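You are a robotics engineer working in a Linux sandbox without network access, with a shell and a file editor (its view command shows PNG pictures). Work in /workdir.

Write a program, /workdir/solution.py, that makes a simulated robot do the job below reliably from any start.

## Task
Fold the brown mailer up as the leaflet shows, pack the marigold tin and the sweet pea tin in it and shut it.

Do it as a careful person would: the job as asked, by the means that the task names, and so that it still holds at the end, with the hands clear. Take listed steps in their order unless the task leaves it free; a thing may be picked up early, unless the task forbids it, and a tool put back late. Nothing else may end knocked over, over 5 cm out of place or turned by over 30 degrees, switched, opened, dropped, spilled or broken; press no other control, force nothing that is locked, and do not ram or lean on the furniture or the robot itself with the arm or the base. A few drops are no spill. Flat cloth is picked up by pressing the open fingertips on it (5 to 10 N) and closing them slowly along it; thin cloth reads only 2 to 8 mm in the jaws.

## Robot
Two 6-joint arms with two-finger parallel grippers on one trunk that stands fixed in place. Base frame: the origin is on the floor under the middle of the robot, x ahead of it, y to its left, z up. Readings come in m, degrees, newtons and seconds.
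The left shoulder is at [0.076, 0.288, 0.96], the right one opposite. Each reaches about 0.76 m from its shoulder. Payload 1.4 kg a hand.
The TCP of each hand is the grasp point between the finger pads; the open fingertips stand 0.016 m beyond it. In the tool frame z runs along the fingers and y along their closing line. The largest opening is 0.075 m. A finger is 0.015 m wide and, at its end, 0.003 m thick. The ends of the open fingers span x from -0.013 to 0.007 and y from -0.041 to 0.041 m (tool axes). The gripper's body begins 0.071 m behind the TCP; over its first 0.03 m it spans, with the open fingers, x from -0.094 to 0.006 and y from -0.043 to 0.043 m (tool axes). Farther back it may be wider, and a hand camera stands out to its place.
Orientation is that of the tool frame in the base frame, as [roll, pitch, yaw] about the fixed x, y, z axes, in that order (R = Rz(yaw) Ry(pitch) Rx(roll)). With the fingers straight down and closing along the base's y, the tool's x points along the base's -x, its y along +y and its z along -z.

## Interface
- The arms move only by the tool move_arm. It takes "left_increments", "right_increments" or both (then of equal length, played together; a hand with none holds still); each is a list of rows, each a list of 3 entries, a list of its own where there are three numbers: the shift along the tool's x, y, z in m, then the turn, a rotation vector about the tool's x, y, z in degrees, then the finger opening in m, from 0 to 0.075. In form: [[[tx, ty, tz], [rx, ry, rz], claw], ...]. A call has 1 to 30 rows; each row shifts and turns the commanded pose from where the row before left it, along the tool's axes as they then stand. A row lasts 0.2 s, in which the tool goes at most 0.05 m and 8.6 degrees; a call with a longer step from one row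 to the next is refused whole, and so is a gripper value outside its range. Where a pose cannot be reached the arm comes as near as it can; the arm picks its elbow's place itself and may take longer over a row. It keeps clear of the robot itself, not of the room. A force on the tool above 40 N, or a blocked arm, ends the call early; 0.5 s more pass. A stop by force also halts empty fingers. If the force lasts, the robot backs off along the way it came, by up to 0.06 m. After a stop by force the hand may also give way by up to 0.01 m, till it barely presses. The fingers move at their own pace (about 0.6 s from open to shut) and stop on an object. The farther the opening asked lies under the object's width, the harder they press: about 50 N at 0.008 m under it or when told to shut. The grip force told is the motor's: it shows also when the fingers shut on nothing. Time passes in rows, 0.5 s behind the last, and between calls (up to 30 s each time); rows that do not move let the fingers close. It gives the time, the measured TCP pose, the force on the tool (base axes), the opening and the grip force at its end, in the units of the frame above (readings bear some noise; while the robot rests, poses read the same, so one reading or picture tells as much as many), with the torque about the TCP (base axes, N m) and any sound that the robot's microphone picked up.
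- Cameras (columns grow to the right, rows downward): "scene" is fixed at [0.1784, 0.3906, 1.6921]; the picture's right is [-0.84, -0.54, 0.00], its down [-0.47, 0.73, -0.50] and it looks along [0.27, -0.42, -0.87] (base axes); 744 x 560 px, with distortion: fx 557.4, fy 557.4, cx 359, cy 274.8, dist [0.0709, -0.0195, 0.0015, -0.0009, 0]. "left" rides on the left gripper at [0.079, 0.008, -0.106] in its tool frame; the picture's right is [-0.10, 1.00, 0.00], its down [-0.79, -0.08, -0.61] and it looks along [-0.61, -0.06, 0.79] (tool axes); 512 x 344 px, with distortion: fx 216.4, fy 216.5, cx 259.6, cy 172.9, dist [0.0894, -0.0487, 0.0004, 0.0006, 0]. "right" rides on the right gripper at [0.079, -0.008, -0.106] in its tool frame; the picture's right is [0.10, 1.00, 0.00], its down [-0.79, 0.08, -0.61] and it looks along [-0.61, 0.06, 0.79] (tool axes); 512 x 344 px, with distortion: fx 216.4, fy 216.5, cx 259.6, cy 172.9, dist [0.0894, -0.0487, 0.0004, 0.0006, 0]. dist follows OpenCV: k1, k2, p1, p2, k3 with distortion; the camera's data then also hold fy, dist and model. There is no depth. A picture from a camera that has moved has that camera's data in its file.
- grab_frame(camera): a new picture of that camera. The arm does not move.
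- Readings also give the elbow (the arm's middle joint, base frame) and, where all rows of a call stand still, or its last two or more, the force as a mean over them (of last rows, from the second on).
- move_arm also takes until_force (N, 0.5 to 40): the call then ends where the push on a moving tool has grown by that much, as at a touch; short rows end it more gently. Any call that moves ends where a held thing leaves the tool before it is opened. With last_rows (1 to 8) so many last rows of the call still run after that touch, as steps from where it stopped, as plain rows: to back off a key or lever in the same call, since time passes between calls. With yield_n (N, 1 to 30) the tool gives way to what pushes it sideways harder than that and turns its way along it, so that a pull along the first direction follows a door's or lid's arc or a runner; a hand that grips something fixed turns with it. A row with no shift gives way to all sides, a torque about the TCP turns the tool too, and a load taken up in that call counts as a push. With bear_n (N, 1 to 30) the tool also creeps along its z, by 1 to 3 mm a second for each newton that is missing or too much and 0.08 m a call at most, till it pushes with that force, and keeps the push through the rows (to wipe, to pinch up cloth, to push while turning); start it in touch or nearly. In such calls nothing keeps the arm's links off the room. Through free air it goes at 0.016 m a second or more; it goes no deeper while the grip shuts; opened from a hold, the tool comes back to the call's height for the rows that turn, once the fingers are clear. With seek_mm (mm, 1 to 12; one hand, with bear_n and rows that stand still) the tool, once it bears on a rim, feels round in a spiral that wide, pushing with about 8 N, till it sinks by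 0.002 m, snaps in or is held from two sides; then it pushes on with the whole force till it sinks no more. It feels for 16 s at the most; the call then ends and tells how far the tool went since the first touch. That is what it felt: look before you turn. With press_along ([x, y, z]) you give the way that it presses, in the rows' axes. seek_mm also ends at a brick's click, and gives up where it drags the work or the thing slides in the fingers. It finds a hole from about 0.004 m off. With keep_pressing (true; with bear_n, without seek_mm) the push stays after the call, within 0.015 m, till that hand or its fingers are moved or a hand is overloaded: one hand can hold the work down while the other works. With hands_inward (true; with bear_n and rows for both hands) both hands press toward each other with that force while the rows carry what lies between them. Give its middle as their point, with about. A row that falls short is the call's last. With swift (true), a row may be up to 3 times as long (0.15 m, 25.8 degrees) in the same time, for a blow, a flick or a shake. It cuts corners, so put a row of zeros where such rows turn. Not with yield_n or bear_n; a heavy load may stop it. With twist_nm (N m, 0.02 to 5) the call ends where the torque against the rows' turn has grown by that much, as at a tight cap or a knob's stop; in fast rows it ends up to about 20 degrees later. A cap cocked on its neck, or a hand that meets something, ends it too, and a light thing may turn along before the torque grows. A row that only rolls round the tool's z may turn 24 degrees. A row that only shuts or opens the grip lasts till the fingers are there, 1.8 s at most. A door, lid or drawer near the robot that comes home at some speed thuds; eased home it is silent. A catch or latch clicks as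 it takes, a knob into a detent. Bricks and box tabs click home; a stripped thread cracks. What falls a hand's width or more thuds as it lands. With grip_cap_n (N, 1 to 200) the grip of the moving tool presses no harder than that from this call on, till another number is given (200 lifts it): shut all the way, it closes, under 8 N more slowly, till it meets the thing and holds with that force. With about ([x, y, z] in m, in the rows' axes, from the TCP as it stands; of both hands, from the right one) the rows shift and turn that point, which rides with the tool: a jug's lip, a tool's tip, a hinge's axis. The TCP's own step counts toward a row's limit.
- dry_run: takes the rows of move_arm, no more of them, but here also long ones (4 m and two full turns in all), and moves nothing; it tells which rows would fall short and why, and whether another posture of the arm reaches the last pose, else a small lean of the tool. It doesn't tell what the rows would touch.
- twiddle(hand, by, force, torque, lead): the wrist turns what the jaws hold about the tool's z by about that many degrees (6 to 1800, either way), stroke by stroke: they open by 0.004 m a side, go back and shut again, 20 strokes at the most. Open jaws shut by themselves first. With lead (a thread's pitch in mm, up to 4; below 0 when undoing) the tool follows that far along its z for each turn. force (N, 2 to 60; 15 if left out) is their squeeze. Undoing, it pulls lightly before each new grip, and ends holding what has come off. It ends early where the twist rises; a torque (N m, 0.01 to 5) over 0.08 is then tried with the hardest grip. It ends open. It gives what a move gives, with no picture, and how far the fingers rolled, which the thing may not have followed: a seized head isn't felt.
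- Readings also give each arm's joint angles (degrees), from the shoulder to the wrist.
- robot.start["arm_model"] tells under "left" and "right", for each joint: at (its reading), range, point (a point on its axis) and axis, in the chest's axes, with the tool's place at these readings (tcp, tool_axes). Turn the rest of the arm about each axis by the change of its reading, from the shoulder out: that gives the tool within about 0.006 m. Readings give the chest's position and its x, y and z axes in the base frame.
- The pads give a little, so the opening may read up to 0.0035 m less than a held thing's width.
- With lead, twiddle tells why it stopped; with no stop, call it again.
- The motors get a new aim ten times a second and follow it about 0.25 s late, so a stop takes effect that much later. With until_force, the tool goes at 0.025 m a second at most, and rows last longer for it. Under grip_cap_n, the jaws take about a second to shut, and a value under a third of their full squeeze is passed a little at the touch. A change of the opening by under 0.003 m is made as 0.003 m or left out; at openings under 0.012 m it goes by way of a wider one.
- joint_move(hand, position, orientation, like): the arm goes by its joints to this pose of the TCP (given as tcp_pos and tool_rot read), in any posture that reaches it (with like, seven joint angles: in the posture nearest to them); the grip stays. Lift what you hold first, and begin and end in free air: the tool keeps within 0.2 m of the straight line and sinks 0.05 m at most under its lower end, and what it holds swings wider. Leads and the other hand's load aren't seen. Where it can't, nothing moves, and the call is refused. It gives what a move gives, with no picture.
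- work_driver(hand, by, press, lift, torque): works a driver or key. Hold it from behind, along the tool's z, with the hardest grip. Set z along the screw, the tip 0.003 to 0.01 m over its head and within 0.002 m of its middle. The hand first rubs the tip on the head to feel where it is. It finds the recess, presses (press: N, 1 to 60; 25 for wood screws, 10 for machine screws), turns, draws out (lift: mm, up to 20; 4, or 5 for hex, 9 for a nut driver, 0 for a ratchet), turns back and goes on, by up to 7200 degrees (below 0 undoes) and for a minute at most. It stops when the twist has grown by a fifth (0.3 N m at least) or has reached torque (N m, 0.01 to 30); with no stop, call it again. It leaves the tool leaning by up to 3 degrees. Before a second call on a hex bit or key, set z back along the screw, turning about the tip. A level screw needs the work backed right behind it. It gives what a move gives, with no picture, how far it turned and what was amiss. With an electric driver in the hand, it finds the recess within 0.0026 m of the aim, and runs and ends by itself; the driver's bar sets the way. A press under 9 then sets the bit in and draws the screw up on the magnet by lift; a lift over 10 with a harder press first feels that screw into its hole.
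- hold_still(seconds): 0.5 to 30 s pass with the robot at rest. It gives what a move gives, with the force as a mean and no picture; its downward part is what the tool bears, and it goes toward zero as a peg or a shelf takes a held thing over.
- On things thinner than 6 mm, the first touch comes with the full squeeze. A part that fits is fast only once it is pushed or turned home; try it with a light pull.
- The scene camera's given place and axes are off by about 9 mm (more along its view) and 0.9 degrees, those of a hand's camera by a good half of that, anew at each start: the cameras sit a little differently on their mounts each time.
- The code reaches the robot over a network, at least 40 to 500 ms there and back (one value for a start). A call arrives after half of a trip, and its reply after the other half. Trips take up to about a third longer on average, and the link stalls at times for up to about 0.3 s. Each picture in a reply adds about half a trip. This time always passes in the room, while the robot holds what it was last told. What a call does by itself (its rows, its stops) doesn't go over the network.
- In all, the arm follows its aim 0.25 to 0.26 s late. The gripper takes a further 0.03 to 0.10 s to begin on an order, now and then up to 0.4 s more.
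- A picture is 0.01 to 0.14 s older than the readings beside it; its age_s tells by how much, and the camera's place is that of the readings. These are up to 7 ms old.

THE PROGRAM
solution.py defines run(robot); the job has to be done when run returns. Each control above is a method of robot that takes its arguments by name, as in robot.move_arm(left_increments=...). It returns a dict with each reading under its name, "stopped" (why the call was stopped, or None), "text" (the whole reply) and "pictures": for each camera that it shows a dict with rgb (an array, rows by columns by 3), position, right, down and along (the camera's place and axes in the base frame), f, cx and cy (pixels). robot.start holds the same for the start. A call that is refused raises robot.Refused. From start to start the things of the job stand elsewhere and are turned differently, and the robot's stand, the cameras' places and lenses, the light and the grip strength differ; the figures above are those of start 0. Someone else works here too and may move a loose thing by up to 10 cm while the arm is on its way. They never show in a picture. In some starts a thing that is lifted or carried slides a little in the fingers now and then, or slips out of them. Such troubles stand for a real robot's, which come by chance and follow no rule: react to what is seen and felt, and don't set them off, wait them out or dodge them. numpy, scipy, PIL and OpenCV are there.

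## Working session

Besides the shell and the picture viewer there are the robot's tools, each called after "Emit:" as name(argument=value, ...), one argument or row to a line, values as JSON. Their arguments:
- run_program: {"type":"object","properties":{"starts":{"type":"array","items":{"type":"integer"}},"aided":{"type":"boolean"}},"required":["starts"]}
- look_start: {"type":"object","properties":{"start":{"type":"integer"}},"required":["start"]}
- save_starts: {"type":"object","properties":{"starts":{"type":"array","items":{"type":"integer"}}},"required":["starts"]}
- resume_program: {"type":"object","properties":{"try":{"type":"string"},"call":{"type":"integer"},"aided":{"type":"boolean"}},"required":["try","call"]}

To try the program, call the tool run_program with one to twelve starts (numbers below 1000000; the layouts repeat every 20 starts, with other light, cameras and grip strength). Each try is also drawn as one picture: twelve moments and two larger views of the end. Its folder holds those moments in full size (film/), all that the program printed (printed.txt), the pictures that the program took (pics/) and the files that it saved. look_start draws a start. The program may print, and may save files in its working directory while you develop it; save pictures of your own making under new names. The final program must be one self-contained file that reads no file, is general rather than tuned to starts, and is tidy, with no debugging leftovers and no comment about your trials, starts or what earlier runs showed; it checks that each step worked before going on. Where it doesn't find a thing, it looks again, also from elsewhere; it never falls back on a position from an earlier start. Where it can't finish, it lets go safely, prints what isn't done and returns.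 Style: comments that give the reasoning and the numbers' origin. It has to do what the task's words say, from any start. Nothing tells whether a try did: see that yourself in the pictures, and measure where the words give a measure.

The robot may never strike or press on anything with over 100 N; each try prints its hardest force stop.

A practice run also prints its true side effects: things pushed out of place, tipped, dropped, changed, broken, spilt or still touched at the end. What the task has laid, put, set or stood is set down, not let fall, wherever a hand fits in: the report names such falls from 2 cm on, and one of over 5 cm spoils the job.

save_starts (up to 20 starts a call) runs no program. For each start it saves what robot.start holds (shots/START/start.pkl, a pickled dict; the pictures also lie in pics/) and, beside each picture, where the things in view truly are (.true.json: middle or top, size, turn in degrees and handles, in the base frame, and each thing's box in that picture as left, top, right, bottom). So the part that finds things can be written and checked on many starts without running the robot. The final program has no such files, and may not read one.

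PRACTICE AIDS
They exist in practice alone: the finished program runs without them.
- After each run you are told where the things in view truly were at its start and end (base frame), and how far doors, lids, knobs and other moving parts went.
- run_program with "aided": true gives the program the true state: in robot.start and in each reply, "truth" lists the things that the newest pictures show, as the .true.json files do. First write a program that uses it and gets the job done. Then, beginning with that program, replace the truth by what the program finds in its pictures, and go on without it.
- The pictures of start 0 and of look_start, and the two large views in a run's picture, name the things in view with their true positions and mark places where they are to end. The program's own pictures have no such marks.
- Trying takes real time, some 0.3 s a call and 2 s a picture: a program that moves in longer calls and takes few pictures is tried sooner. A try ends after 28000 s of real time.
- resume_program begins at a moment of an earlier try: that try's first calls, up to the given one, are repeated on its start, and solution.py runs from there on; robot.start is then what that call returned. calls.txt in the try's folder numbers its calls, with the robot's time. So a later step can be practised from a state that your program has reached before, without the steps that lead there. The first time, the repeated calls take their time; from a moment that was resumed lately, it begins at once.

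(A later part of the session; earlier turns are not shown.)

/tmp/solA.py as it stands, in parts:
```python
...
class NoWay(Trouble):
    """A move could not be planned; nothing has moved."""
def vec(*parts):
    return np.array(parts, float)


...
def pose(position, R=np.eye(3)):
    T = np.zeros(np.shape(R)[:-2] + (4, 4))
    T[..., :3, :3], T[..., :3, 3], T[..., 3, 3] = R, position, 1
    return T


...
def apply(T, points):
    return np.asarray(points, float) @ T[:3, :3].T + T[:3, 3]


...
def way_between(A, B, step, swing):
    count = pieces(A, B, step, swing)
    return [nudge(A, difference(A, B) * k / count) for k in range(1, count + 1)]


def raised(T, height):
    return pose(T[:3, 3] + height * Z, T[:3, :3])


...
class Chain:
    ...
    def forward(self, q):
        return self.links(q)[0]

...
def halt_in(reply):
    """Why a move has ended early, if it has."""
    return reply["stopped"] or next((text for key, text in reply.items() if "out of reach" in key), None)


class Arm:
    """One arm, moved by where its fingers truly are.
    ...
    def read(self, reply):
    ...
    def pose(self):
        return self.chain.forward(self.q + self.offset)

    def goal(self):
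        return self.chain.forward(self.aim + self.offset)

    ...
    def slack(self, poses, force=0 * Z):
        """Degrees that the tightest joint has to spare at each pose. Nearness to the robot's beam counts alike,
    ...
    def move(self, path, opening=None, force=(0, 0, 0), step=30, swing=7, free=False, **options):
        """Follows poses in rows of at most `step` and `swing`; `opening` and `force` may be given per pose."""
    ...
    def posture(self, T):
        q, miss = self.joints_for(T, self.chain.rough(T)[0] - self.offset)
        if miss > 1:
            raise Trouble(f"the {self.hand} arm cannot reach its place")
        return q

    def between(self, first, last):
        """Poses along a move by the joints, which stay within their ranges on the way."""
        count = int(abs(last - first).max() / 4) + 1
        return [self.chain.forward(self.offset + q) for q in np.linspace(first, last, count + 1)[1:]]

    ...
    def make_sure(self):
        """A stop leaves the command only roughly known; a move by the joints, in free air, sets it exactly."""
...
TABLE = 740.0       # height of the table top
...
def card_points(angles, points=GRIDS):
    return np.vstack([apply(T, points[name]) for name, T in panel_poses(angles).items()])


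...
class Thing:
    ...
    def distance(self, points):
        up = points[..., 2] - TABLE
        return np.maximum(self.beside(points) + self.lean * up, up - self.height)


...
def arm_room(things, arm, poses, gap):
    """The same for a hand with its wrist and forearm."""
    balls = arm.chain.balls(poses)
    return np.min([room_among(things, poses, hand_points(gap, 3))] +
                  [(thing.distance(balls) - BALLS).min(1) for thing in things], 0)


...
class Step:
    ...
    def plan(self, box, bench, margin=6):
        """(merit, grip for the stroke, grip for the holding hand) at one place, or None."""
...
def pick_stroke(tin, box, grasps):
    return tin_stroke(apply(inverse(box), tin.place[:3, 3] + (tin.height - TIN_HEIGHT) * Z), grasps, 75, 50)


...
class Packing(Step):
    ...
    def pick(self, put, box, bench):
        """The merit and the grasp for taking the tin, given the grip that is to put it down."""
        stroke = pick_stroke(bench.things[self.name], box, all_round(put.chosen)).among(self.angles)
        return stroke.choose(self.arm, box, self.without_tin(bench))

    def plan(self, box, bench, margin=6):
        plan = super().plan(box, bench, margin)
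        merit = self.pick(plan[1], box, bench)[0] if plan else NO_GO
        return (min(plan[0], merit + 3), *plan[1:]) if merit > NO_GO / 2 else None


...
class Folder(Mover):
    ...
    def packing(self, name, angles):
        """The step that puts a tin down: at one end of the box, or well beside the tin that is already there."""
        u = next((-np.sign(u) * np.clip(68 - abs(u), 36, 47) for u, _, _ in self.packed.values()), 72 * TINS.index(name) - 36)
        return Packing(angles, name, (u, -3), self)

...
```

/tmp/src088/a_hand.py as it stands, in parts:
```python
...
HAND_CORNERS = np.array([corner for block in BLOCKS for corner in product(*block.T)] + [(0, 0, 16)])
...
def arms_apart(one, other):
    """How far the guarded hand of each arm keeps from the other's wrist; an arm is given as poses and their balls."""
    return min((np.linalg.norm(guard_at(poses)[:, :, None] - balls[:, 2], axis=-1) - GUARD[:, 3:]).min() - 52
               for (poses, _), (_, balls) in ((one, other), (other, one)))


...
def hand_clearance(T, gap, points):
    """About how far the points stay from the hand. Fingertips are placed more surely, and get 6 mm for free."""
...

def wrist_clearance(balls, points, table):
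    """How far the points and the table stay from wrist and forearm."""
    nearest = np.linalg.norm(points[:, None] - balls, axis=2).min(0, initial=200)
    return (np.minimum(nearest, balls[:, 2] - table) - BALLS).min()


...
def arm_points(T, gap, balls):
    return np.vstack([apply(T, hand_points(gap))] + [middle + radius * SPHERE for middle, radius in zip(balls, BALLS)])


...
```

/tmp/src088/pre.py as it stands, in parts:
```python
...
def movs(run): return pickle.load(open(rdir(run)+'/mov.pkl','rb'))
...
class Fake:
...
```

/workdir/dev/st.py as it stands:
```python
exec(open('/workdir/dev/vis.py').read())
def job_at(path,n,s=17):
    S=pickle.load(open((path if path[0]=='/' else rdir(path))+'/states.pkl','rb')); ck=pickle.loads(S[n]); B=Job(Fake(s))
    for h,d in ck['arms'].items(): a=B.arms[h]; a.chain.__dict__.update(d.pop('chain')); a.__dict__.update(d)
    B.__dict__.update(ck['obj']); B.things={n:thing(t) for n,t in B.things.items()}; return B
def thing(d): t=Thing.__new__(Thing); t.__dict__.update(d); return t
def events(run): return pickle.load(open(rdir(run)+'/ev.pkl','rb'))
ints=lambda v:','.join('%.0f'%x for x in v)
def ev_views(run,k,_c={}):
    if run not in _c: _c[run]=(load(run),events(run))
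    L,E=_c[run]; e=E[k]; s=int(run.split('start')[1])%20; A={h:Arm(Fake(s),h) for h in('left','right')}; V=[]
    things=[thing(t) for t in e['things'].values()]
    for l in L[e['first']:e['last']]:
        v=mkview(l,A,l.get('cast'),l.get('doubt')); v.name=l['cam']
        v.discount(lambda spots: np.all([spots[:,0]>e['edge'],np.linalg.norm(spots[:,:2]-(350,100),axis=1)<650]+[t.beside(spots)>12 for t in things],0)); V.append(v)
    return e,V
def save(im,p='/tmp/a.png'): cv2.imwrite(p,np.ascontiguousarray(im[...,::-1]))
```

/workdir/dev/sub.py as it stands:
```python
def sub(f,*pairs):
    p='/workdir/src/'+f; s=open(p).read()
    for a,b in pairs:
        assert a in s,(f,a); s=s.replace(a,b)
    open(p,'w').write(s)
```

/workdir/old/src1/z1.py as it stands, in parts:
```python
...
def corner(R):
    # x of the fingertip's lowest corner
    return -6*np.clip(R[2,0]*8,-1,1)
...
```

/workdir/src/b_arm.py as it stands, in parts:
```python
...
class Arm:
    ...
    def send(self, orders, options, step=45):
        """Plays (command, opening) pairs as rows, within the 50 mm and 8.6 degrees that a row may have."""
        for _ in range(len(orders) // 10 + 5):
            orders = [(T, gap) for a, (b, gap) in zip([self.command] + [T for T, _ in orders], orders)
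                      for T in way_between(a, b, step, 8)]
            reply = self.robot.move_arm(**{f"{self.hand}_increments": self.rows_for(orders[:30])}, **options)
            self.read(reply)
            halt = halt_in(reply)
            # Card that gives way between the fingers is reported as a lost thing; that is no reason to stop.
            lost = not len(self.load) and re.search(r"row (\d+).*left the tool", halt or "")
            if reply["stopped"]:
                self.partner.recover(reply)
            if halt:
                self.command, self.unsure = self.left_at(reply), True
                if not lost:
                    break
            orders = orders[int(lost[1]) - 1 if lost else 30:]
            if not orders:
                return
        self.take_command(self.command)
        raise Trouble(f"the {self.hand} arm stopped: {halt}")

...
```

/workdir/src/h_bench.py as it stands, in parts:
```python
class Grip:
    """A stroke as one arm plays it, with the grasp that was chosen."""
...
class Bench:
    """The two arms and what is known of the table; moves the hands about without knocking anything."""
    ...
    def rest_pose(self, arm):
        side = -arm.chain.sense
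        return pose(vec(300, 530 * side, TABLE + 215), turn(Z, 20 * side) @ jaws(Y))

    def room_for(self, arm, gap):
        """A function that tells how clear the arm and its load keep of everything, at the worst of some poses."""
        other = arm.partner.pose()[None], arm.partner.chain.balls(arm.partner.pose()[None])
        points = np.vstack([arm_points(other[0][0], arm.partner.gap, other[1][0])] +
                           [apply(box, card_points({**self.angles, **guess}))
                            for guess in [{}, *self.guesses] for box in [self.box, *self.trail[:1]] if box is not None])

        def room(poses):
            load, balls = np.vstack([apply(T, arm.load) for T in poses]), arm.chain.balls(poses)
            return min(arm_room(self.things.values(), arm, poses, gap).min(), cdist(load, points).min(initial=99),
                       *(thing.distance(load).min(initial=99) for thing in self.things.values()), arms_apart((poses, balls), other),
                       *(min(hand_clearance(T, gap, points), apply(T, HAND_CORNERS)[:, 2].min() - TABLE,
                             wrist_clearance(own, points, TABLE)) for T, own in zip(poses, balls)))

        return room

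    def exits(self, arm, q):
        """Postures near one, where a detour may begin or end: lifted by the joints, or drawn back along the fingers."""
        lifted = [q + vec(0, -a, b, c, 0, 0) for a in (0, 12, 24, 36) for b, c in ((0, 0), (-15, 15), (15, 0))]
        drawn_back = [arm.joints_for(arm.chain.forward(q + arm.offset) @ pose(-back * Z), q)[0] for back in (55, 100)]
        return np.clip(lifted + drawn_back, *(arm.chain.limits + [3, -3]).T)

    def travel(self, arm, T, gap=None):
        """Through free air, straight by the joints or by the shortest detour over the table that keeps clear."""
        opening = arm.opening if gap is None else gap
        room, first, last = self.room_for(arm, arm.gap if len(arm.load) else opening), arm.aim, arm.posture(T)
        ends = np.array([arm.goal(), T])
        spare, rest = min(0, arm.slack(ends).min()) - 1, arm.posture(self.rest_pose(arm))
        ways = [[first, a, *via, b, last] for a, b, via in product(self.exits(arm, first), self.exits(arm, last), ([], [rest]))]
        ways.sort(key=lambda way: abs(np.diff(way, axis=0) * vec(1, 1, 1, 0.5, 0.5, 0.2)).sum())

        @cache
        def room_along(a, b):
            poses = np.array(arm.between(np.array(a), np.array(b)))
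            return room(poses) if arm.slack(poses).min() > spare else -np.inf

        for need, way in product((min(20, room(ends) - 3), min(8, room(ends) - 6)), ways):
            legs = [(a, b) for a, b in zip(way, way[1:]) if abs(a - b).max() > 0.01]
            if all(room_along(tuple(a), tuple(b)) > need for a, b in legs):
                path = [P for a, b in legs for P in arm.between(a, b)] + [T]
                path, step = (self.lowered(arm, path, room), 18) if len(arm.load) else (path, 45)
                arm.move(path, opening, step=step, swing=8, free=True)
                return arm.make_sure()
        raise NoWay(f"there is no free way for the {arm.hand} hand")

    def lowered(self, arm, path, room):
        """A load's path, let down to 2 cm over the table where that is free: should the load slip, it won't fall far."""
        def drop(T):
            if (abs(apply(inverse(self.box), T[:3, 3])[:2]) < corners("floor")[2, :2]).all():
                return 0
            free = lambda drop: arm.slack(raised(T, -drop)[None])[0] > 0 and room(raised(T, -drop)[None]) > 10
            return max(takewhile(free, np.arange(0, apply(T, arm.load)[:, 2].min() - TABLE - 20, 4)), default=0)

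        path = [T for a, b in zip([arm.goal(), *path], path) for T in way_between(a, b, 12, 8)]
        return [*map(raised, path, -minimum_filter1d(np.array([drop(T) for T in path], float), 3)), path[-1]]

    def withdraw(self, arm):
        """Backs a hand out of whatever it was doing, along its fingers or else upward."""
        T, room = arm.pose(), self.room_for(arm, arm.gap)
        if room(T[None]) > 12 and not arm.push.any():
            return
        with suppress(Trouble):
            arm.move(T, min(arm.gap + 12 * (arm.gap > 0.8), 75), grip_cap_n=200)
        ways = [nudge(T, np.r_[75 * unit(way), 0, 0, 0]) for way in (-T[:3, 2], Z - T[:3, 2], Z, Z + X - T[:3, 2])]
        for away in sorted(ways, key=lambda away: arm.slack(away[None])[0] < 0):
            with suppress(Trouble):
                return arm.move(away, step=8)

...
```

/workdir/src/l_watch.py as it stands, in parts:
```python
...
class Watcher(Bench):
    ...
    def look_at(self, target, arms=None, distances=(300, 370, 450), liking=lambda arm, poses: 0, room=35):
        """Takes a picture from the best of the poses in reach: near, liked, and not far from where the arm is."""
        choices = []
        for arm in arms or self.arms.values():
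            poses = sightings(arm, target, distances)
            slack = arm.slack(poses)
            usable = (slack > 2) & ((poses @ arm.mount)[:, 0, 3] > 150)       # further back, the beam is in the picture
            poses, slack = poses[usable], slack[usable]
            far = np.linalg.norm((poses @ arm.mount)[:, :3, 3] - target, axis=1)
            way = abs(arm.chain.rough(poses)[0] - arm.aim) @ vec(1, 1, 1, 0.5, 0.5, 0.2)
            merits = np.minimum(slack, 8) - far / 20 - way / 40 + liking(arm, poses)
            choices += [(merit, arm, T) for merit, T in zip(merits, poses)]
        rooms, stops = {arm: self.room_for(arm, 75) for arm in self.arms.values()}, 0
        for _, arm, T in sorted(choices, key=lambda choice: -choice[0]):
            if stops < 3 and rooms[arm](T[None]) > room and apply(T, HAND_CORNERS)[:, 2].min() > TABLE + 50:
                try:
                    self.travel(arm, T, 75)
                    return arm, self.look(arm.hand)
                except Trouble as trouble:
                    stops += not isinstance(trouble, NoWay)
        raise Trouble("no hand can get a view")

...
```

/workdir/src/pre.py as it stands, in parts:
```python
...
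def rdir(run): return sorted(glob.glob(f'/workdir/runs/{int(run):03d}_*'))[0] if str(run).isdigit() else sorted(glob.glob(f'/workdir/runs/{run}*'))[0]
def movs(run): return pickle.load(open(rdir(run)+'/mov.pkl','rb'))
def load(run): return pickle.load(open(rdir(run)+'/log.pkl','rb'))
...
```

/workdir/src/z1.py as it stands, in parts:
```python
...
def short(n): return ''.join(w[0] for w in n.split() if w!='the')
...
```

```bash
cd /workdir; cp -r src /tmp/src089; cat > /tmp/e.py <<'E'
exec(open('/workdir/dev/sub.py').read())
s=open('/workdir/src/h_bench.py').read()
a=s.index('    def room_for(self'); b=s.index('    def exits(self'); c=s.index('    def travel(self'); d=s.index('    def lowered(self')
s=s[:a]+'''    def room_for(self, arm, gap):
        """A function that tells how clear the arm and its load keep of everything at a pose."""
        other = arm.partner.pose()[None], arm.partner.chain.balls(arm.partner.pose()[None])
        points = np.vstack([arm_points(other[0][0], arm.partner.gap, other[1][0])] +
                           [apply(box, card_points({**self.angles, **guess}))
                            for guess in [{}, *self.guesses] for box in [self.box, *self.trail[:1]] if box is not None])

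        def room(T):
            load, balls, things = apply(T, arm.load), arm.chain.balls(T[None]), self.things.values()
            return min(hand_clearance(T, gap, points), apply(T, HAND_CORNERS)[:, 2].min() - TABLE,
                       wrist_clearance(balls[0], points, TABLE), arms_apart((T[None], balls), other),
                       arm_room(things, arm, T[None], gap)[0], cdist(load, points).min(initial=99),
                       *(thing.distance(load).min(initial=99) for thing in things))

        return room

'''+s[b:c]+'''    def travel(self, arm, T, gap=None):
        """Through free air, straight by the joints or by the shortest detour over the table that keeps clear."""
        opening = arm.opening if gap is None else gap
        room, first, last = self.room_for(arm, arm.gap if len(arm.load) else opening), arm.aim, arm.posture(T)
        ends = np.array([arm.goal(), T])
        spare, tight = min(0, arm.slack(ends).min()) - 1, [(end, room(end) - 4) for end in ends]
        rest = arm.posture(self.rest_pose(arm))
        ways = [[first, a, *via, b, last] for a, b, via in product(self.exits(arm, first), self.exits(arm, last), ([], [rest]))]
        ways.sort(key=lambda way: abs(np.diff(way, axis=0) * vec(1, 1, 1, 0.5, 0.5, 0.2)).sum())

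        @cache
        def room_along(a, b):
            """Goes in strides shorter than the room at hand, so as not to step over a thin panel.
            Near an end that is tight, what counts instead is by how much the room grows over 100 mm."""
            poses = arm.chain.forward(np.linspace(a, b, int(3 * abs(np.subtract(a, b)).max()) + 2) + arm.offset)
            least, checked, free = 99 * (arm.slack(poses[::-8]).min() > spare), poses[0], 0
            for P in poses[1:]:
                if least > 4 and stride(checked, P) > free - 6:
                    checked, free = P, room(P)
                    least = min(least, max(free, *(100 * (free - there) / (stride(end, P) + 1) for end, there in tight)))
            return least

        for need, way in product((20, 10, 4), ways):
            legs = [(a, b) for a, b in zip(way, way[1:]) if abs(a - b).max() > 0.01]
            if all(room_along(tuple(a), tuple(b)) > need for a, b in legs):
                # The arm follows a row late, so a row of rest after each leg keeps it from cutting the corner.
                path = [P for a, b in legs for P in arm.between(a, b) + arm.between(b, b)][:-1] + [T]
                path = self.lowered(arm, path, room) if len(arm.load) else path
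                arm.move(path, opening, step=18 if len(arm.load) or need < 20 else 45, swing=8, free=True)
                return arm.make_sure()
        raise NoWay(f"there is no free way for the {arm.hand} hand")

'''+s[d:]
open('/workdir/src/h_bench.py','w').write(s)
sub('h_bench.py',("room(raised(T, -drop)[None]) > 10","room(raised(T, -drop)) > 10"),("if room(T[None]) > 12","if room(T) > 12"))
sub('l_watch.py',("rooms[arm](T[None]) > room","rooms[arm](T) > room"))
sub('a_hand.py',("def wrist_clearance(",'''def stride(A, B):
    """How far the farthest moving corner of the hand goes from one pose to another."""
    return np.linalg.norm(apply(A - B, HAND_CORNERS), axis=1).max()


def wrist_clearance('''))
E
python3 /tmp/e.py; cat > /tmp/d62.py <<'E'
exec(open('/workdir/dev/st.py').read())
def show(B,arm,T,gap):
    paths=[]; arm.move=lambda path,*a,**k: paths.append((path,k['step'])); arm.make_sure=lambda:0
    t=time.time(); B.travel(arm,T,gap); t=time.time()-t; P,step=paths[0]; room=B.room_for(arm,gap)
    r=[round(room(T)) for a,b in zip([arm.goal()]+P,P) for T in way_between(a,b,4,2)]
    print('%.1fs'%t,step,len(P),'ends',r[0],r[-1],'min',min(r),r[:40:3],r[-40::3]); arm.q=arm.aim=arm.posture(T); arm.gap=arm.opening=gap
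for run,n,name in (('089_start62',861,'marigold tin'),('089_start78',829,'marigold tin'),('089_start78',842,'marigold tin'),('089_start78',936,'sweet pea tin')):
    B=job_at(run,n,int(run[-2:])%20); step=B.packing(name,B.angles); plan=step.plan(B.box,B); put=plan[1]; arm=put.arm
    G=step.pick(put,B.box,B)[1]; pick=Grip(B,arm,pick_stroke(B.things[name],B.box,[(G,0)]),G)
    T0,T1=put.poses(put.stroke.keys[:1])[0],pick.poses(pick.stroke.keys[:1])[0]
    print(run,n); show(B,arm,T0,60); show(B,arm,T1,75); show(B,arm,T0,55)
E
python3 /tmp/d62.py
```

```text
089_start62 861
0.4s 45 35 ends 37 5 min 5 [37, 37, 37, 37, 37, 37, 37, 37, 37, 37, 37, 37, 37, 37] [37, 37, 37, 33, 32, 35, 37, 36, 33, 31, 27, 18, 9, 5]
0.1s 45 13 ends 3 37 min 3 [3, 10, 25, 36, 37, 37, 37, 37, 31, 23, 23, 22, 23, 28] [23, 23, 23, 25, 29, 29, 28, 27, 27, 29, 31, 33, 35, 37]
0.1s 45 13 ends 36 5 min 5 [36, 34, 32, 30, 28, 28, 26, 26, 28, 24, 23, 22, 24, 33] [24, 23, 23, 26, 36, 37, 37, 37, 37, 37, 31, 18, 9, 5]
089_start78 829
0.3s 45 32 ends 37 3 min 3 [37, 37, 37, 37, 37, 37, 37, 37, 37, 37, 37, 37, 37, 37] [37, 37, 37, 37, 37, 37, 37, 37, 37, 35, 26, 15, 7, 3]
0.1s 45 16 ends 1 37 min 1 [1, 8, 13, 26, 36, 37, 37, 37, 37, 36, 27, 26, 30, 32] [36, 37, 37, 37, 37, 37, 37, 37, 37, 37, 37, 37, 37, 37]
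0.1s 45 16 ends 37 4 min 4 [37, 37, 37, 37, 37, 37, 37, 37, 37, 37, 37, 37, 37, 35] [31, 27, 33, 35, 37, 37, 37, 37, 36, 32, 20, 15, 6, 4]
089_start78 842
0.3s 45 33 ends 37 4 min 4 [37, 37, 37, 37, 37, 37, 37, 37, 37, 37, 37, 37, 37, 37] [37, 37, 37, 37, 37, 37, 37, 37, 37, 36, 26, 15, 8, 4]
0.1s 45 17 ends 2 37 min 2 [2, 8, 16, 32, 37, 37, 37, 37, 37, 36, 26, 25, 29, 33] [37, 37, 37, 37, 37, 37, 37, 37, 37, 37, 37, 37, 37, 37]
0.1s 45 17 ends 37 5 min 5 [37, 37, 37, 37, 37, 37, 37, 37, 37, 37, 37, 37, 37, 37] [30, 26, 32, 36, 37, 37, 37, 37, 37, 34, 25, 17, 6, 5]
089_start78 936
0.2s 45 34 ends 37 10 min 10 [37, 37, 37, 37, 37, 37, 37, 37, 37, 37, 37, 37, 37, 37] [37, 37, 37, 37, 37, 37, 37, 37, 37, 36, 33, 31, 24, 10]
0.2s 45 26 ends 15 37 min 15 [15, 31, 33, 35, 37, 37, 37, 37, 37, 37, 37, 37, 37, 37] [37, 37, 37, 37, 37, 37, 37, 37, 37, 37, 37, 37, 37, 37]
0.3s 45 26 ends 37 10 min 10 [37, 37, 37, 37, 37, 37, 37, 37, 37, 37, 37, 37, 37, 37] [37, 37, 37, 37, 37, 37, 37, 37, 37, 36, 33, 31, 24, 10]
```

```bash
cd /workdir; cat > /tmp/d62o.py <<'E'
exec(open('/workdir/dev/st.py').read())
new=Bench.room_for
ns=dict(globals()); exec(open('/tmp/src089/h_bench.py').read(),ns); Bench.travel=ns['Bench'].travel; Bench.room_for=ns['Bench'].room_for
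def show(B,arm,T,gap):
    paths=[]; arm.move=lambda path,*a,**k: paths.append((path,k['step'])); arm.make_sure=lambda:0
    t=time.time(); B.travel(arm,T,gap); t=time.time()-t; P,step=paths[0]; room=new(B,arm,gap)
    r=[round(room(T)) for a,b in zip([arm.goal()]+P,P) for T in way_between(a,b,4,2)]
    print('%.1fs'%t,step,len(P),'ends',r[0],r[-1],'min',min(r),r[-75::2]); arm.q=arm.aim=arm.posture(T); arm.gap=arm.opening=gap
for run,n,name in (('089_start78',829,'marigold tin'),('089_start78',842,'marigold tin'),('089_start78',936,'sweet pea tin')):
    B=job_at(run,n,int(run[-2:])%20); step=B.packing(name,B.angles); plan=step.plan(B.box,B); put=plan[1]; arm=put.arm
    T0=put.poses(put.stroke.keys[:1])[0]
    print(run,n); show(B,arm,T0,60)
E
python3 /tmp/d62o.py
```

```text
089_start78 829
0.1s 45 31 ends 37 3 min -3 [14, 13, 13, 15, 16, 18, 19, 14, 10, 6, 6, -3, 8, 11, 11, 14, 15, 16, 19, 20, 23, 25, 26, 29, 30, 32, 34, 35, 33, 31, 30, 26, 23, 17, 12, 7, 3, 3]
089_start78 842
0.1s 45 32 ends 37 4 min -4 [15, 14, 13, 15, 17, 18, 19, 17, 13, 8, -4, 8, 8, 11, 12, 13, 16, 17, 19, 22, 23, 27, 29, 29, 31, 33, 35, 35, 32, 32, 31, 27, 24, 18, 12, 8, 4, 4]
089_start78 936
0.1s 45 30 ends 37 10 min -5 [27, 24, 21, 16, 14, 10, 7, -4, -5, 8, 12, 16, 20, 23, 27, 30, 33, 37, 37, 37, 37, 37, 37, 37, 37, 37, 37, 37, 37, 37, 37, 36, 34, 33, 31, 30, 15, 10]
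```

```bash
cd /workdir; cat > /tmp/d63.py <<'E'
exec(open('/workdir/dev/st.py').read())
run='089_start63'; E=events(run); M=movs(run)
for k in (60,62,63,65,67,69,77,81,84,86):
    e=E[k]; print(k,e['kind'],e['n'],' '.join('%s=%.1f(%.0f)'%(short(n),a,e['got'][1].get(n,0)) for n,a in e['true'][1].items() if n in('front','back','left outer','left top','left inner','left front ear','left back ear','right top','right inner')))
for m in M:
    if 610<=m['n']<=660 and m['name']=='move_arm':
        r=m['r']; print(m['n'],m['hand'],m['kw'],'L',r['left_tcp_pos'],r['left_wrist_force'],r['left_opening'],r['left_grasp_force'],'R',r['right_tcp_pos'],r['right_wrist_force'],(r['stopped'] or '')[:230],r.get('heard',''))
E
python3 /tmp/d63.py | cut -c1-330; grep -n "^def roll_stroke" -A52 src/g_strokes.py; grep -n "^def hold_stroke" -A10 src/g_strokes.py
```

```text
60 inspect 601 f=88.1(88) b=86.2(86) lo=39.4(39) lt=16.8(11) li=13.9(20) lfe=84.6(84) lbe=86.1(86) rt=0.4(0) ri=15.0(16)
62 aim 615 f=88.1(88) b=86.2(86) lo=39.4(39) lt=16.7(11) li=13.9(20) lfe=84.5(84) lbe=86.1(86) rt=0.4(0) ri=15.0(16)
63 inspect 625 f=86.1(86) b=85.9(86) lo=89.6(89) lt=73.4(69) li=104.9(108) lfe=89.4(93) lbe=89.4(90) rt=0.3(0) ri=15.0(15)
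65 inspect 645 f=86.1(86) b=85.9(86) lo=89.5(88) lt=73.8(53) li=104.3(122) lfe=89.4(90) lbe=89.4(91) rt=0.3(0) ri=15.0(15)
67 inspect 665 f=86.1(86) b=85.9(86) lo=89.5(89) lt=73.8(89) li=104.0(89) lfe=89.4(91) lbe=89.4(91) rt=0.3(0) ri=15.0(15)
69 inspect 683 f=87.4(87) b=85.8(86) lo=89.5(90) lt=73.6(90) li=103.9(90) lfe=89.5(90) lbe=89.4(90) rt=0.3(0) ri=15.0(14)
77 inspect 757 f=88.7(88) b=86.7(87) lo=89.5(90) lt=73.5(90) li=103.1(90) lfe=89.5(90) lbe=89.4(90) rt=88.2(91) ri=92.3(89)
81 inspect 790 f=89.7(90) b=87.1(90) lo=89.5(90) lt=73.9(90) li=102.1(90) lfe=89.5(90) lbe=89.4(90) rt=88.2(90) ri=92.3(90)
84 inspect 816 f=89.7(90) b=89.0(90) lo=89.4(90) lt=53.4(90) li=60.0(90) lfe=86.2(90) lbe=86.2(90) rt=88.1(90) ri=92.2(90)
86 inspect 831 f=89.8(90) b=89.0(90) lo=42.2(90) lt=53.4(90) li=59.9(90) lfe=86.4(90) lbe=86.2(90) rt=88.1(90) ri=92.2(90)
611 ['right'] {} L [0.3066, 0.5315, 0.9561] [1.3, -0.1, -1.3] 0.0749 0.1 R [0.3713, -0.0396, 0.8259] [0.5, 1.1, 1.2]  
613 ['right'] {} L [0.3066, 0.5315, 0.9562] [0.8, -0.8, -0.5] 0.0749 0.0 R [0.3694, -0.0415, 0.7594] [-0.6, -0.6, 2.0]  
614 ['right'] {} L [0.3066, 0.5314, 0.9561] [0.6, 0.8, -0.9] 0.0749 0.0 R [0.3671, -0.0422, 0.7509] [2.8, 1.6, 9.0]  
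615 ['left'] {} L [0.4689, 0.1735, 0.8379] [-3.9, -0.2, 0.9] 0.046 0.0 R [0.3673, -0.0426, 0.7509] [2.5, -0.4, 8.0]  
617 ['left'] {} L [0.4576, 0.1569, 0.7969] [0.5, 0.2, 3.2] 0.046 0.0 R [0.3673, -0.0426, 0.7509] [1.6, 1.8, 9.5]  
618 ['left'] {} L [0.3992, 0.0673, 0.8034] [0.1, 0.8, 2.8] 0.046 0.0 R [0.3672, -0.0427, 0.7509] [2.1, 1.5, 7.6]  
619 ['left'] {} L [0.3932, 0.0586, 0.769] [0.2, -0.8, 2.1] 0.0369 0.3 R [0.3672, -0.0427, 0.7509] [1.6, 1.8, 8.4]  
620 ['left'] {} L [0.4003, 0.0679, 0.778] [-1.5, 0.7, 2.8] 0.0068 1.4 R [0.369, -0.0402, 0.7545] [1.2, -0.2, 0.9] stopped in row 5 (right hand): the force on the tool passed its limit at 40 N (the readings are from after the stop); the commanded pose is now the measured one 
621 ['right'] {} L [0.3999, 0.0679, 0.7775] [-1.7, 1.3, 2.3] 0.0065 1.8 R [0.3651, -0.0446, 0.7511] [1.1, 0.8, 9.2]  
622 ['left'] {'grip_cap_n': 200} L [0.3999, 0.0681, 0.7773] [-2.3, 0.5, 2.3] 0.0186 0.1 R [0.3651, -0.0445, 0.7511] [1.8, 1.2, 10.7]  
623 ['left'] {} L [0.3699, 0.0886, 0.8386] [2.6, -1.9, -1.0] 0.0186 0.1 R [0.3651, -0.0445, 0.751] [1.5, 0.2, 9.8]  
624 ['right'] {'grip_cap_n': 200} L [0.3699, 0.0886, 0.8385] [2.6, -1.2, -1.3] 0.0186 0.0 R [0.3662, -0.0453, 0.7536] [1.0, 2.8, -2.1]  
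625 ['right'] {} L [0.3698, 0.0886, 0.8385] [2.4, -2.7, -1.8] 0.0186 0.0 R [0.3178, -0.0749, 0.8046] [4.1, 3.5, -2.4]  
626 ['right'] {} L [0.3696, 0.0888, 0.8385] [1.4, -0.6, -0.9] 0.0186 0.1 R [0.3205, -0.0309, 0.9051] [0.9, 0.4, -0.9]  
629 ['right'] {} L [0.3694, 0.0889, 0.8385] [1.6, -0.7, -1.6] 0.0186 0.1 R [0.2406, -0.4843, 0.9078] [-2.9, 3.1, -0.4]  
630 ['right'] {} L [0.3694, 0.089, 0.8385] [2.1, -1.8, -0.2] 0.0186 0.1 R [0.2949, -0.5318, 0.9519] [-1.6, 0.7, -0.9]  
631 ['left'] {} L [0.3553, 0.1204, 0.8789] [2.5, -1.3, -0.4] 0.0749 0.1 R [0.295, -0.5319, 0.9519] [-1.4, 1.3, -0.6]  
634 ['left'] {} L [0.3023, 0.5298, 0.96] [-3.2, -2.9, -0.7] 0.0749 0.0 R [0.2951, -0.532, 0.9521] [-1.8, 1.4, -1.4]  
636 ['left'] {} L [0.4177, 0.0525, 0.8607] [-4.5, 3.8, -0.7] 0.0 37.4 R [0.2954, -0.5325, 0.9523] [-0.9, 1.0, -0.9]  
638 ['left'] {} L [0.4162, 0.0537, 0.8185] [1.2, -0.5, 2.0] 0.0 37.3 R [0.2954, -0.5325, 0.9523] [-1.6, 1.4, -1.3]  
639 ['left'] {} L [0.4128, 0.0566, 0.8162] [-4.3, 1.6, 0.1] 0.0 37.1 R [0.2954, -0.5325, 0.9523] [-1.3, 0.7, 0.0]  
640 ['left'] {} L [0.4178, 0.054, 0.8172] [-4.0, 2.6, -0.3] 0.0 37.0 R [0.2955, -0.5324, 0.9523] [-0.4, 1.3, -0.4]  
641 ['left'] {} L [0.4149, 0.0546, 0.8158] [3.7, -2.9, 0.1] 0.0 37.4 R [0.2955, -0.5325, 0.9523] [-0.8, 1.1, -1.0]  
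642 ['left'] {} L [0.4154, 0.0555, 0.8157] [0.3, -0.8, -0.6] 0.0 37.3 R [0.2955, -0.5325, 0.9523] [-0.6, 0.4, -0.3]  
643 ['left'] {} L [0.4139, 0.0561, 0.8083] [-2.3, 1.6, 19.2] 0.0 38.5 R [0.2956, -0.5326, 0.9524] [-0.6, 0.0, -0.1]  
644 ['left'] {'grip_cap_n': 200} L [0.4151, 0.0573, 0.8181] [2.1, -0.2, -1.9] 0.0 37.5 R [0.2956, -0.5326, 0.9524] [-0.5, 0.8, -1.3]  
645 ['left'] {} L [0.4149, 0.0579, 0.8594] [0.4, 0.7, -2.2] 0.0 37.7 R [0.2956, -0.5326, 0.9525] [-0.4, 0.3, -0.6]  
646 ['left'] {} L [0.3469, 0.0285, 0.8985] [2.0, -3.0, 0.5] 0.0749 0.1 R [0.2957, -0.5326, 0.9525] [-1.0, 0.1, -0.4]  
648 ['left'] {} L [0.3271, 0.5042, 0.9494] [-1.7, -2.7, 0.2] 0.0749 0.2 R [0.2958, -0.5327, 0.9525] [-0.5, 0.5, -1.0]  
649 ['left'] {} L [0.3064, 0.5288, 0.9543] [-2.4, -2.7, -1.1] 0.0749 0.1 R [0.2958, -0.5327, 0.9525] [-0.8, 0.5, -0.9]  
650 ['right'] {} L [0.306, 0.5292, 0.9547] [-2.6, -2.6, -1.8] 0.0749 0.1 R [0.3729, 0.049, 0.9543] [1.7, 2.1, 1.3]  
651 ['right'] {} L [0.3061, 0.5292, 0.9547] [-3.0, -3.1, -1.0] 0.0749 0.0 R [0.3723, 0.0452, 0.9025] [0.4, 3.5, 1.9]  
653 ['right'] {} L [0.3063, 0.5294, 0.9546] [-1.7, -2.1, -1.2] 0.0749 0.1 R [0.3305, -0.5074, 0.959] [-1.3, 0.4, -0.8]  
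654 ['right'] {} L [0.3063, 0.5294, 0.9547] [-2.0, -1.8, -1.6] 0.0749 0.0 R [0.2946, -0.5302, 0.9532] [-0.6, 1.7, -0.5]  
656 ['left'] {} L [0.4181, 0.0519, 0.8592] [-2.4, 2.1, 0.3] 0.0 37.0 R [0.2948, -0.5303, 0.9532] [-1.7, 1.2, -0.8]  
658 ['left'] {} L [0.415, 0.0533, 0.8183] [0.5, -0.2, 0.7] 0.0 37.0 R [0.2948, -0.5303, 0.9532] [-1.6, 1.0, -1.2]  
659 ['left'] {} L [0.4136, 0.0568, 0.8154] [-0.7, 0.1, -1.4] 0.0 36.9 R [0.2949, -0.5302, 0.9532] [-1.4, 1.8, -0.7]  
660 ['left'] {} L [0.4138, 0.0556, 0.8169] [-1.7, 1.2, -1.1] 0.0 36.7 R [0.2949, -0.5303, 0.9532] [-2.0, 1.2, -0.7]  
173:def roll_stroke(side, angles):
174-    """The inner of two open fingers rolls the flap over the ears. The jaws come down astride the wall, which takes
175-    the inner wall down. Shut lightly and slid down the wall, they drag its tabs into the floor's slots.
176-
177-    A flap that has been rolled before and has sprung out again stays hooked. Then the outer finger raises the wall.
178-    """
179-    out, (outer, top, inner) = side_of(side) * X, (angles[f"{side} {part}"] for part in ("outer", "top", "inner"))
180-
181-    def astride(height, gap, top, inner, down=0):
182-        """The outer finger lies along the wall's outer face, at u = 86.5."""
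183-        return Key((86.5 - gap / 2) * out + height * Z, gap=gap, force=-down * Z, angles=side_angles(side, 90, top, inner))
184-
185-    def propping(outer, tilt, gap, hook, back=0, **more):
186-        """The outer fingertip on the outer wall, or drawn `back` from it."""
187-        swing, folds = tilted(out, tilt), side_angles(side, outer, hook / 2, hook / 2)
188-        point, way = on_panel(f"{side} outer", folds, out[0] * 126, 0, 1.2 + (back > 0) * 6)
189-        return Key(point + swing @ (back * Z - (gap + FINGER) / 2 * out), swing, gap, (back == 0) * 2 * way, folds, **more)
190-
191-    if top + inner < HOOKED:
192-        now = min(outer, 88), top, inner
193-        over = blend([(27, *now, 30), (27, 92, 28, 24, 20), (27, 92, 48, 42, 5), (28, 92, 58, 52, 0)], 5)
194-        first = dict(above=[flap_key(side, 70, *now, 30, 46, 25, touching=False)],
195-                     near=[flap_key(side, 27, *now, 30, 46, 18, touching=False)], over=[flap_key(side, *row, 46) for row in over])
196-    else:
197-        now, hook = min(outer, 88), partial(max, top + inner)
198-        over = blend([(now, WEDGE, 75, hook(0)), (90, WEDGE, 75, hook(0)), (90, 48, 50, hook(62)), (90, 28, 42, hook(82)),
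199-                      (90, 8, 39, hook(106))], 4)
200-        first = dict(above=[propping(now, WEDGE, 75, hook(0), 55, touching=False)],
201-                     near=[propping(now, WEDGE, 75, hook(0), 1)], over=[propping(*row) for row in over])
202-    done = side_angles(side, 90, 90, 90)
203-    return Stroke(side_grasps(side), **first,
204-                  down=[astride(32, 40, 66, 62, 2), astride(15, 37, 74, 70, 2)],
205-                  shut=[astride(h, gap, 94 - 0.55 * gap, 94.5 - 0.65 * gap) for h, gap in ((15, 27), (24, 17), (27, 7))],
206-                  home=[astride(h, 6.5, 90, 90, down) for h, down in ((25, 10), (21, 14))],
207-                  away=[Key(83.3 * out + h * Z, gap=30, angles=done, touching=h < 50) for h in (22, 75)])
208-
209-
210-def home_stroke(side):
211-    """Shut fingertips, set with their width across a side wall, press on its top."""
212-    key = lambda height, **more: Key(vec(83.3 * side_of(side), 0, 53.5 + height), **more)
213-    return Stroke(leanings(BACK, range(-24, 25, 8), 0.3, [(0, v, 0) for v in (-20, -10, 0)]), above=[key(50, touching=False)],
214-                  near=[key(8)], press=[key(1), key(0, force=-18 * Z)], away=[key(8), key(50, touching=False)])
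215-
216-
217-def wing_stroke(side, angles):
218-    """The front one of two open fingers sweeps the wing round, low down so that the lid does not fold instead.
219-    Then the other finger is behind the lid, and the jaws fold the wing right over."""
220-    name, sign, lid = f"{side} wing", side_of(side), angles["lid"]
221-
222-    def key(fold, radius, gap, give=0, height=44, off=0, **more):
223-        folds = {"back": 90, "lid": lid + give, name: fold}
224-        point, way = on_panel(name, folds, sign * (78 + radius), 105.4 + height, 1.5 + off)
225-        force = (off == 0 and fold < 135) * way * (35 + 0.2 * fold) / radius
44:def hold_stroke(spot, shifts):
45-    """Shut fingertips press the floor on the table, hard enough for some 7 N of friction."""
46-    above = [Key(spot + 75 * Z, touching=False)]
47-    return Stroke(pointings(range(0, 56, 11), shifts), above=above, near=[Key(spot + 10 * Z)],
48-                  press=[Key(spot), Key(spot + CARD * Z, force=-12 * Z)], away=[Key(spot + 10 * Z)] + above)
49-
50-
51-def wedge_runs(edge, out, depth=5):
52-    """Shut fingers, laid low, slide under an edge that has been prised up."""
53-    key = lambda reach, height, **more: Key(edge + reach * out + (height + 2.4) * Z, tilted(out, WEDGE), **more)
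54-    return dict(above=[key(16, 45, touching=False)], near=[key(12, 8), key(7, 0.5)], under=[key(-depth, 0.5)])
```

```bash
cd /workdir; grep -h "p[lr]sh" runs/08[6-9]_*/story.txt | cut -c1-150 | head -30; cat > /tmp/d40.py <<'E'
exec(open('/workdir/dev/st.py').read())
for d in sorted(glob.glob('/workdir/runs/08[6-9]_*')):
    try: M=pickle.load(open(d+'/mov.pkl','rb')); E=pickle.load(open(d+'/ev.pkl','rb'))
    except Exception: continue
    s=int(d.split('start')[1])%20; A={h:Arm(Fake(s),h) for h in('left','right')}
    for i,m in enumerate(M):
        r=m['r']; h=halt_in(r) if 'stopped' in r else None
        if h and 'left the tool' not in h:
            task=[e['task'] for e in E if e['n']<=m['n']][-1:]; nxt=[e['task'] for e in E if e['n']>m['n']][:1]
            for a in A.values(): a.read(r)
            a,b=A['left'],A['right']; pa,pb=a.told,b.told
            cl=min(hand_clearance(pa,a.gap,arm_points(pb,b.gap,b.chain.balls(pb[None])[0])),hand_clearance(pb,b.gap,arm_points(pa,a.gap,a.chain.balls(pa[None])[0])))
            ap=arms_apart((pa[None],a.chain.balls(pa[None])),(pb[None],b.chain.balls(pb[None])))
            print(d[-11:],m['n'],short(nxt[0]) if nxt else '',m['hand'],h[:75].replace('the force on the tool passed its limit at','').replace('stopped in ',''),'|gap %.0f %.0f'%(a.gap,b.gap),'clear %.0f apart %.0f'%(cl,ap))
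E
python3 /tmp/d40.py | cut -c1-200
```

```text
604 plsh ;l 0 ;62 0.86 |
622 plsh ;l 0 ;64 0.83 |
573 plsh ;l 0 ;[click, click] ;58 0.76 lt=91 li=89 |
635 plsh ;l 0 ;65 0.86 |
655 plsh ;l 0 ;67 0.87 |
632 plsh ;l 0 ;[click, click] ;64 0.86 lt=91 li=90 |
087_start21 13  ['left'] row 11 (row 11: the arm would meet the robot's body; short by 0.006 m and 4 |gap 75 75 clear 37 apart 530
087_start21 22  ['right'] row 7 (row 7: the arm would meet the robot's body; short by 0.005 m and 1.0 |gap 75 75 clear 37 apart 398
087_start21 34  ['left'] row 10 (row 10: the arm would meet the robot's body; short by 0.011 m and 5 |gap 75 75 clear 37 apart 517
087_start21 56  ['left'] row 20 (row 20: the arm would meet the robot's body; short by 0.004 m and 6 |gap 75 75 clear 37 apart 783
087_start32 45 ptlif ['right'] row 19 (row 19: the arm would meet the robot's body; short by 0.007 m and 4 |gap 0 75 clear 37 apart 564
087_start32 51 ptlif ['right'] row 5 (row 5: the arm would meet the robot's body; short by 0.029 m and 6.0 |gap 0 75 clear 37 apart 343
087_start32 57 ptlif ['right'] row 5 (row 5: the arm would meet the robot's body; short by 0.015 m and 3.0 |gap 0 75 clear 37 apart 381
088_start40 589 rtlfi ['left'] row 1 (right hand):  40 |gap 30 0 clear 31 apart 98
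088_start41 152 ptrif ['right'] row 15 (row 15: the arm would meet the robot's body; short by 0.003 m and 1 |gap 74 0 clear 37 apart 415
088_start41 274 rtbw ['left', 'right'] row 13 (row 13: the arm would meet the robot's body; short by 0.008 m and 1 |gap 0 0 clear 37 apart 171
088_start41 278 rtbw ['right'] row 2 (row 2: the arm would meet the robot's body; short by 0.006 m and 0.0 |gap 0 0 clear 37 apart 164
088_start41 279 rtbw ['right'] row 1 (row 1: the arm would meet the robot's body; short by 0.007 m and 0.0 |gap 0 0 clear 37 apart 164
088_start41 280 rtbw ['right'] row 1 (row 1: the arm would meet the robot's body; short by 0.008 m and 1.0 |gap 0 0 clear 37 apart 164
088_start41 281  ['right'] row 1 (row 1: the arm would meet the robot's body; short by 0.007 m and 1.0 |gap 0 0 clear 37 apart 164
088_start41 286  ['right'] row 1 (row 1: the arm would meet the robot's body; short by 0.021 m and 4.0 |gap 75 74 clear 37 apart 343
088_start41 287  ['right'] row 1 (row 1: the arm would meet the robot's body; short by 0.035 m and 4.0 |gap 75 74 clear 37 apart 343
088_start41 288  ['right'] row 1 (row 1: the arm would meet the robot's body; short by 0.003 m and 3.0 |gap 75 74 clear 37 apart 344
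088_start41 290  ['right'] row 1 (row 1: the arm would meet the robot's body; short by 0.007 m and 0.0 |gap 75 74 clear 37 apart 344
088_start41 291  ['right'] row 1 (row 1: the arm would meet the robot's body; short by 0.007 m and 0.0 |gap 75 74 clear 37 apart 344
088_start41 292  ['right'] row 1 (row 1: the arm would meet the robot's body; short by 0.008 m and 0.0 |gap 75 74 clear 37 apart 344
088_start41 293  ['right'] row 3 (row 3: the arm would meet the robot's body; short by 0.005 m and 0.0 |gap 75 74 clear 37 apart 341
088_start41 294  ['right'] row 22 (row 22: joint 4 at its end (1 is at the shoulder); short by 0.016 m |gap 75 74 clear 37 apart 846
088_start53 716 rtrfi ['right'] row 5 (left hand):  40  |gap 0 15 clear 22 apart 77
088_start59 40 ptlif ['right'] row 1 (row 1: the arm would meet the robot's body; short by 0.005 m and 1.0 |gap 0 75 clear 37 apart 256
089_start63 620 rtlfi ['left'] row 5 (right hand):  40 |gap 7 0 clear 18 apart 105
089_start68 617 rtlfi ['left'] row 6 (right hand):  40 |gap 7 0 clear 24 apart 113
089_start69 43 ptlif ['right'] row 20 (row 20: the arm would meet the robot's body; short by 0.01 m and 6. |gap 0 75 clear 37 apart 296
089_start74 260 rtfw ['right'] row 9 (row 9: the arm would meet the other arm; short by 0.006 m and 0.0 de |gap 0 0 clear 10 apart 67
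089_start74 261 rtfw ['right'] row 1 (row 1: the arm would meet the other arm; short by 0.012 m and 1.0 de |gap 0 0 clear 10 apart 67
089_start74 262 rtfw ['right'] row 1 (row 1: the arm would meet the other arm; short by 0.007 m and 0.0 de |gap 0 0 clear 10 apart 67
089_start74 263 rtfw ['right'] row 1 (row 1: the arm would meet the other arm; short by 0.008 m and 0.0 de |gap 0 0 clear 10 apart 67
089_start74 264 rtfw ['right'] row 1 (row 1: the arm would meet the other arm; short by 0.008 m and 0.0 de |gap 0 0 clear 10 apart 67
089_start74 265 rtfw ['right'] row 1 (row 1: the arm would meet the other arm; short by 0.009 m and 1.0 de |gap 0 0 clear 10 apart 67
089_start74 266 rtfw ['left'] row 1 (row 1: the arm would meet the other arm; short by 0.006 m and 0.0 de |gap 0 0 clear 10 apart 67
089_start74 581 rtlfi ['left'] row 1 (right hand):  40 |gap 30 0 clear 31 apart 104
089_start75 196 ptff ['left'] row 2 (left hand):  40  |gap 55 75 clear 37 apart 427
089_start75 333 rtfw ['right'] row 7 (row 7: the arm would meet the other arm; short by 0.005 m and 1.0 de |gap 0 0 clear 15 apart 88
089_start75 391 rtfw ['right'] row 8 (row 8: the arm would meet the other arm; short by 0.005 m and 1.0 de |gap 0 0 clear 6 apart 83
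089_start79 39 ptlif ['right'] row 1 (row 1: the arm would meet the robot's body; short by 0.005 m and 1.0 |gap 0 75 clear 37 apart 261
089_start79 186 ptff ['left'] row 1 (left hand):  40  |gap 55 75 clear 37 apart 737
089_start79 406 rtfw ['right'] row 28 (row 28: the arm would meet the other arm; short by 0.012 m and 2.0  |gap 0 0 clear 22 apart 12
089_start79 1120 stl ['left'] row 20 (row 20: the arm would meet the other arm; short by 0.01 m and 2.0 d |gap 40 0 clear 20 apart 44
```

```bash
cd /workdir; grep -B2 -A1 "p[lr]sh" runs/08[6-9]_*/story.txt | grep -v start63 | cut -c6-330 | sed 's/story.txt//'; grep -h "r[lr]fi" runs/089_*/story.txt | sed 's/;to [-0-9,]* ;[lr] [0-9]* ;[0-9]* [0-9.]*[^;]*//g' | cut -c1-150
```

```text
088_start40/-544 rlf ;l 30 ;57 0.85 lo=46 lt=18 li=12 |
088_start40/-571 rlfi ;l 24 ;[click, click] ;! the left arm stopped: stopped in row 1 (right hand): the force on the tool passed its limit at 40 N (the readi ['roll_flap', 'let_go', 'play'] ;60 0.82 lo=90 lt=88 li=92 | li-6
088_start40/:604 plsh ;l 0 ;62 0.86 |
088_start40/:622 plsh ;l 0 ;64 0.83 |
088_start40/-642 rrf ;to 375,90,-90 ;l 0 ;66 0.88 | ;r 30 ;69 0.82 ro=46 rt=12 ri=17 rbe=85 |

088_start44/-503 rlf ;to 325,30,-120 ;l 0 ;50 0.82 | ;l 18 ;53 0.83 lo=46 lt=12 li=17 | t+10 lbe+11
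088_start44/-546 rlfi ;l 24 ;56 0.77 lo=90 lt=83 li=96 |
088_start44/:573 plsh ;l 0 ;[click, click] ;58 0.76 lt=91 li=89 |
088_start44/-590 rrf ;to 325,270,-75 ;l 0 ;60 0.84 | ;to 325,270,-75 ;l 10 ;62 0.85 | ;r 24 ;65 0.89 ro=46 rt=10 ri=18 |


089_start68/-565 rlf ;to 350,60,-120 ;l 0 ;56 0.83 | ;l 24 ;59 0.80 lo=46 lt=9 li=23 |
089_start68/-607 rlfi ;l 24 ;! the left arm stopped: stopped in row 6 (right hand): the force on the tool passed its limit at 40 N (the readi ['roll_flap', 'play', 'move'] ;62 0.75 lo=90 lt=83 li=96 | li-28 lfe+8
089_start68/:632 plsh ;l 0 ;[click, click] ;64 0.86 lt=91 li=90 |
089_start68/-652 rrf ;to 350,150,-75 ;l 0 ;66 0.82 | ;r 30 ;69 0.83 ro=46 rt=18 ri=17 rfe=86 rbe=84 |
605 rlfi ;l 18 ;[click, click] ;65 0.83 lo=90 lt=88 li=92 lbe=90 |
699 rrfi ;r 24 ;aim 74 0.64/175 8 ;[click, click] ;75 0.74 ro=90 rt=88 ri=92 rfe=90 rbe=90 |
610 rlfi ;l 24 ;! the left arm stopped: stopped in row 5 (right hand): the force on the tool passed its limit at 40 N (the readi ['roll_flap', 'play',
717 rrfi ;r 18 ;[click, click] ;77 0.82 ro=90 rt=88 ri=92 rfe=90 rbe=89 |
607 rlfi ;l 24 ;! the left arm stopped: stopped in row 6 (right hand): the force on the tool passed its limit at 40 N (the readi ['roll_flap', 'play',
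694 rrfi ;r 18 ;[click, click] ;76 0.77 ro=90 rt=89 ri=92 rfe=90 rbe=90 |
654 rlfi ;l 24 ;[click, click] ;67 0.81 lo=90 lt=88 li=92 lfe=89 lbe=89 | li-25 lfe+9
745 rrfi ;r 18 ;[click, click] ;79 0.83 ro=90 rt=88 ri=92 rfe=90 rbe=90 |
559 rlfi ;l 24 ;[click, click] ;58 0.79 lo=90 lt=88 li=93 lbe=89 |
634 rrfi ;r 18 ;[click, click] ;68 0.74 b=89 ro=90 rt=89 ri=91 rfe=90 rbe=90 |
559 rlfi ;l 30 ;[click, click] ;57 0.83 lo=90 lt=88 li=92 |
638 rrfi ;r 24 ;[click, click] ;65 0.81 ro=90 rt=88 ri=93 rfe=90 rbe=90 |
565 rlfi ;l 24 ;[click, click] ;! the left arm stopped: stopped in row 1 (right hand): the force on the tool passed its limit at 40 N (the readi ['rol
651 rrfi ;r 30 ;aim 69 0.62/134 8 ;[click, click] ;70 0.76 ro=90 rt=89 ri=92 rbe=90 |
719 rlfi ;l 24 ;[click, click] ;74 0.79 lo=90 lt=88 li=92 | lt-11 lfe+5
797 rrfi ;r 30 ;[click, click] ;84 0.84 ro=90 rt=88 ri=92 rbe=90 |
570 rlfi ;l 24 ;[click, click] ;58 0.79 lo=90 lt=88 li=92 |
653 rrfi ;r 24 ;[click, click] ;70 0.82 ro=90 rt=88 ri=93 rfe=90 rbe=90 | lw+16
722 rlfi ;l 24 ;[click, click] ;77 0.78 lo=90 lt=88 li=92 lfe=90 lbe=90 | lfe+10
782 rrfi ;r 18 ;[click, click] ;83 0.74 ro=90 rt=89 ri=92 rbe=90 |
```

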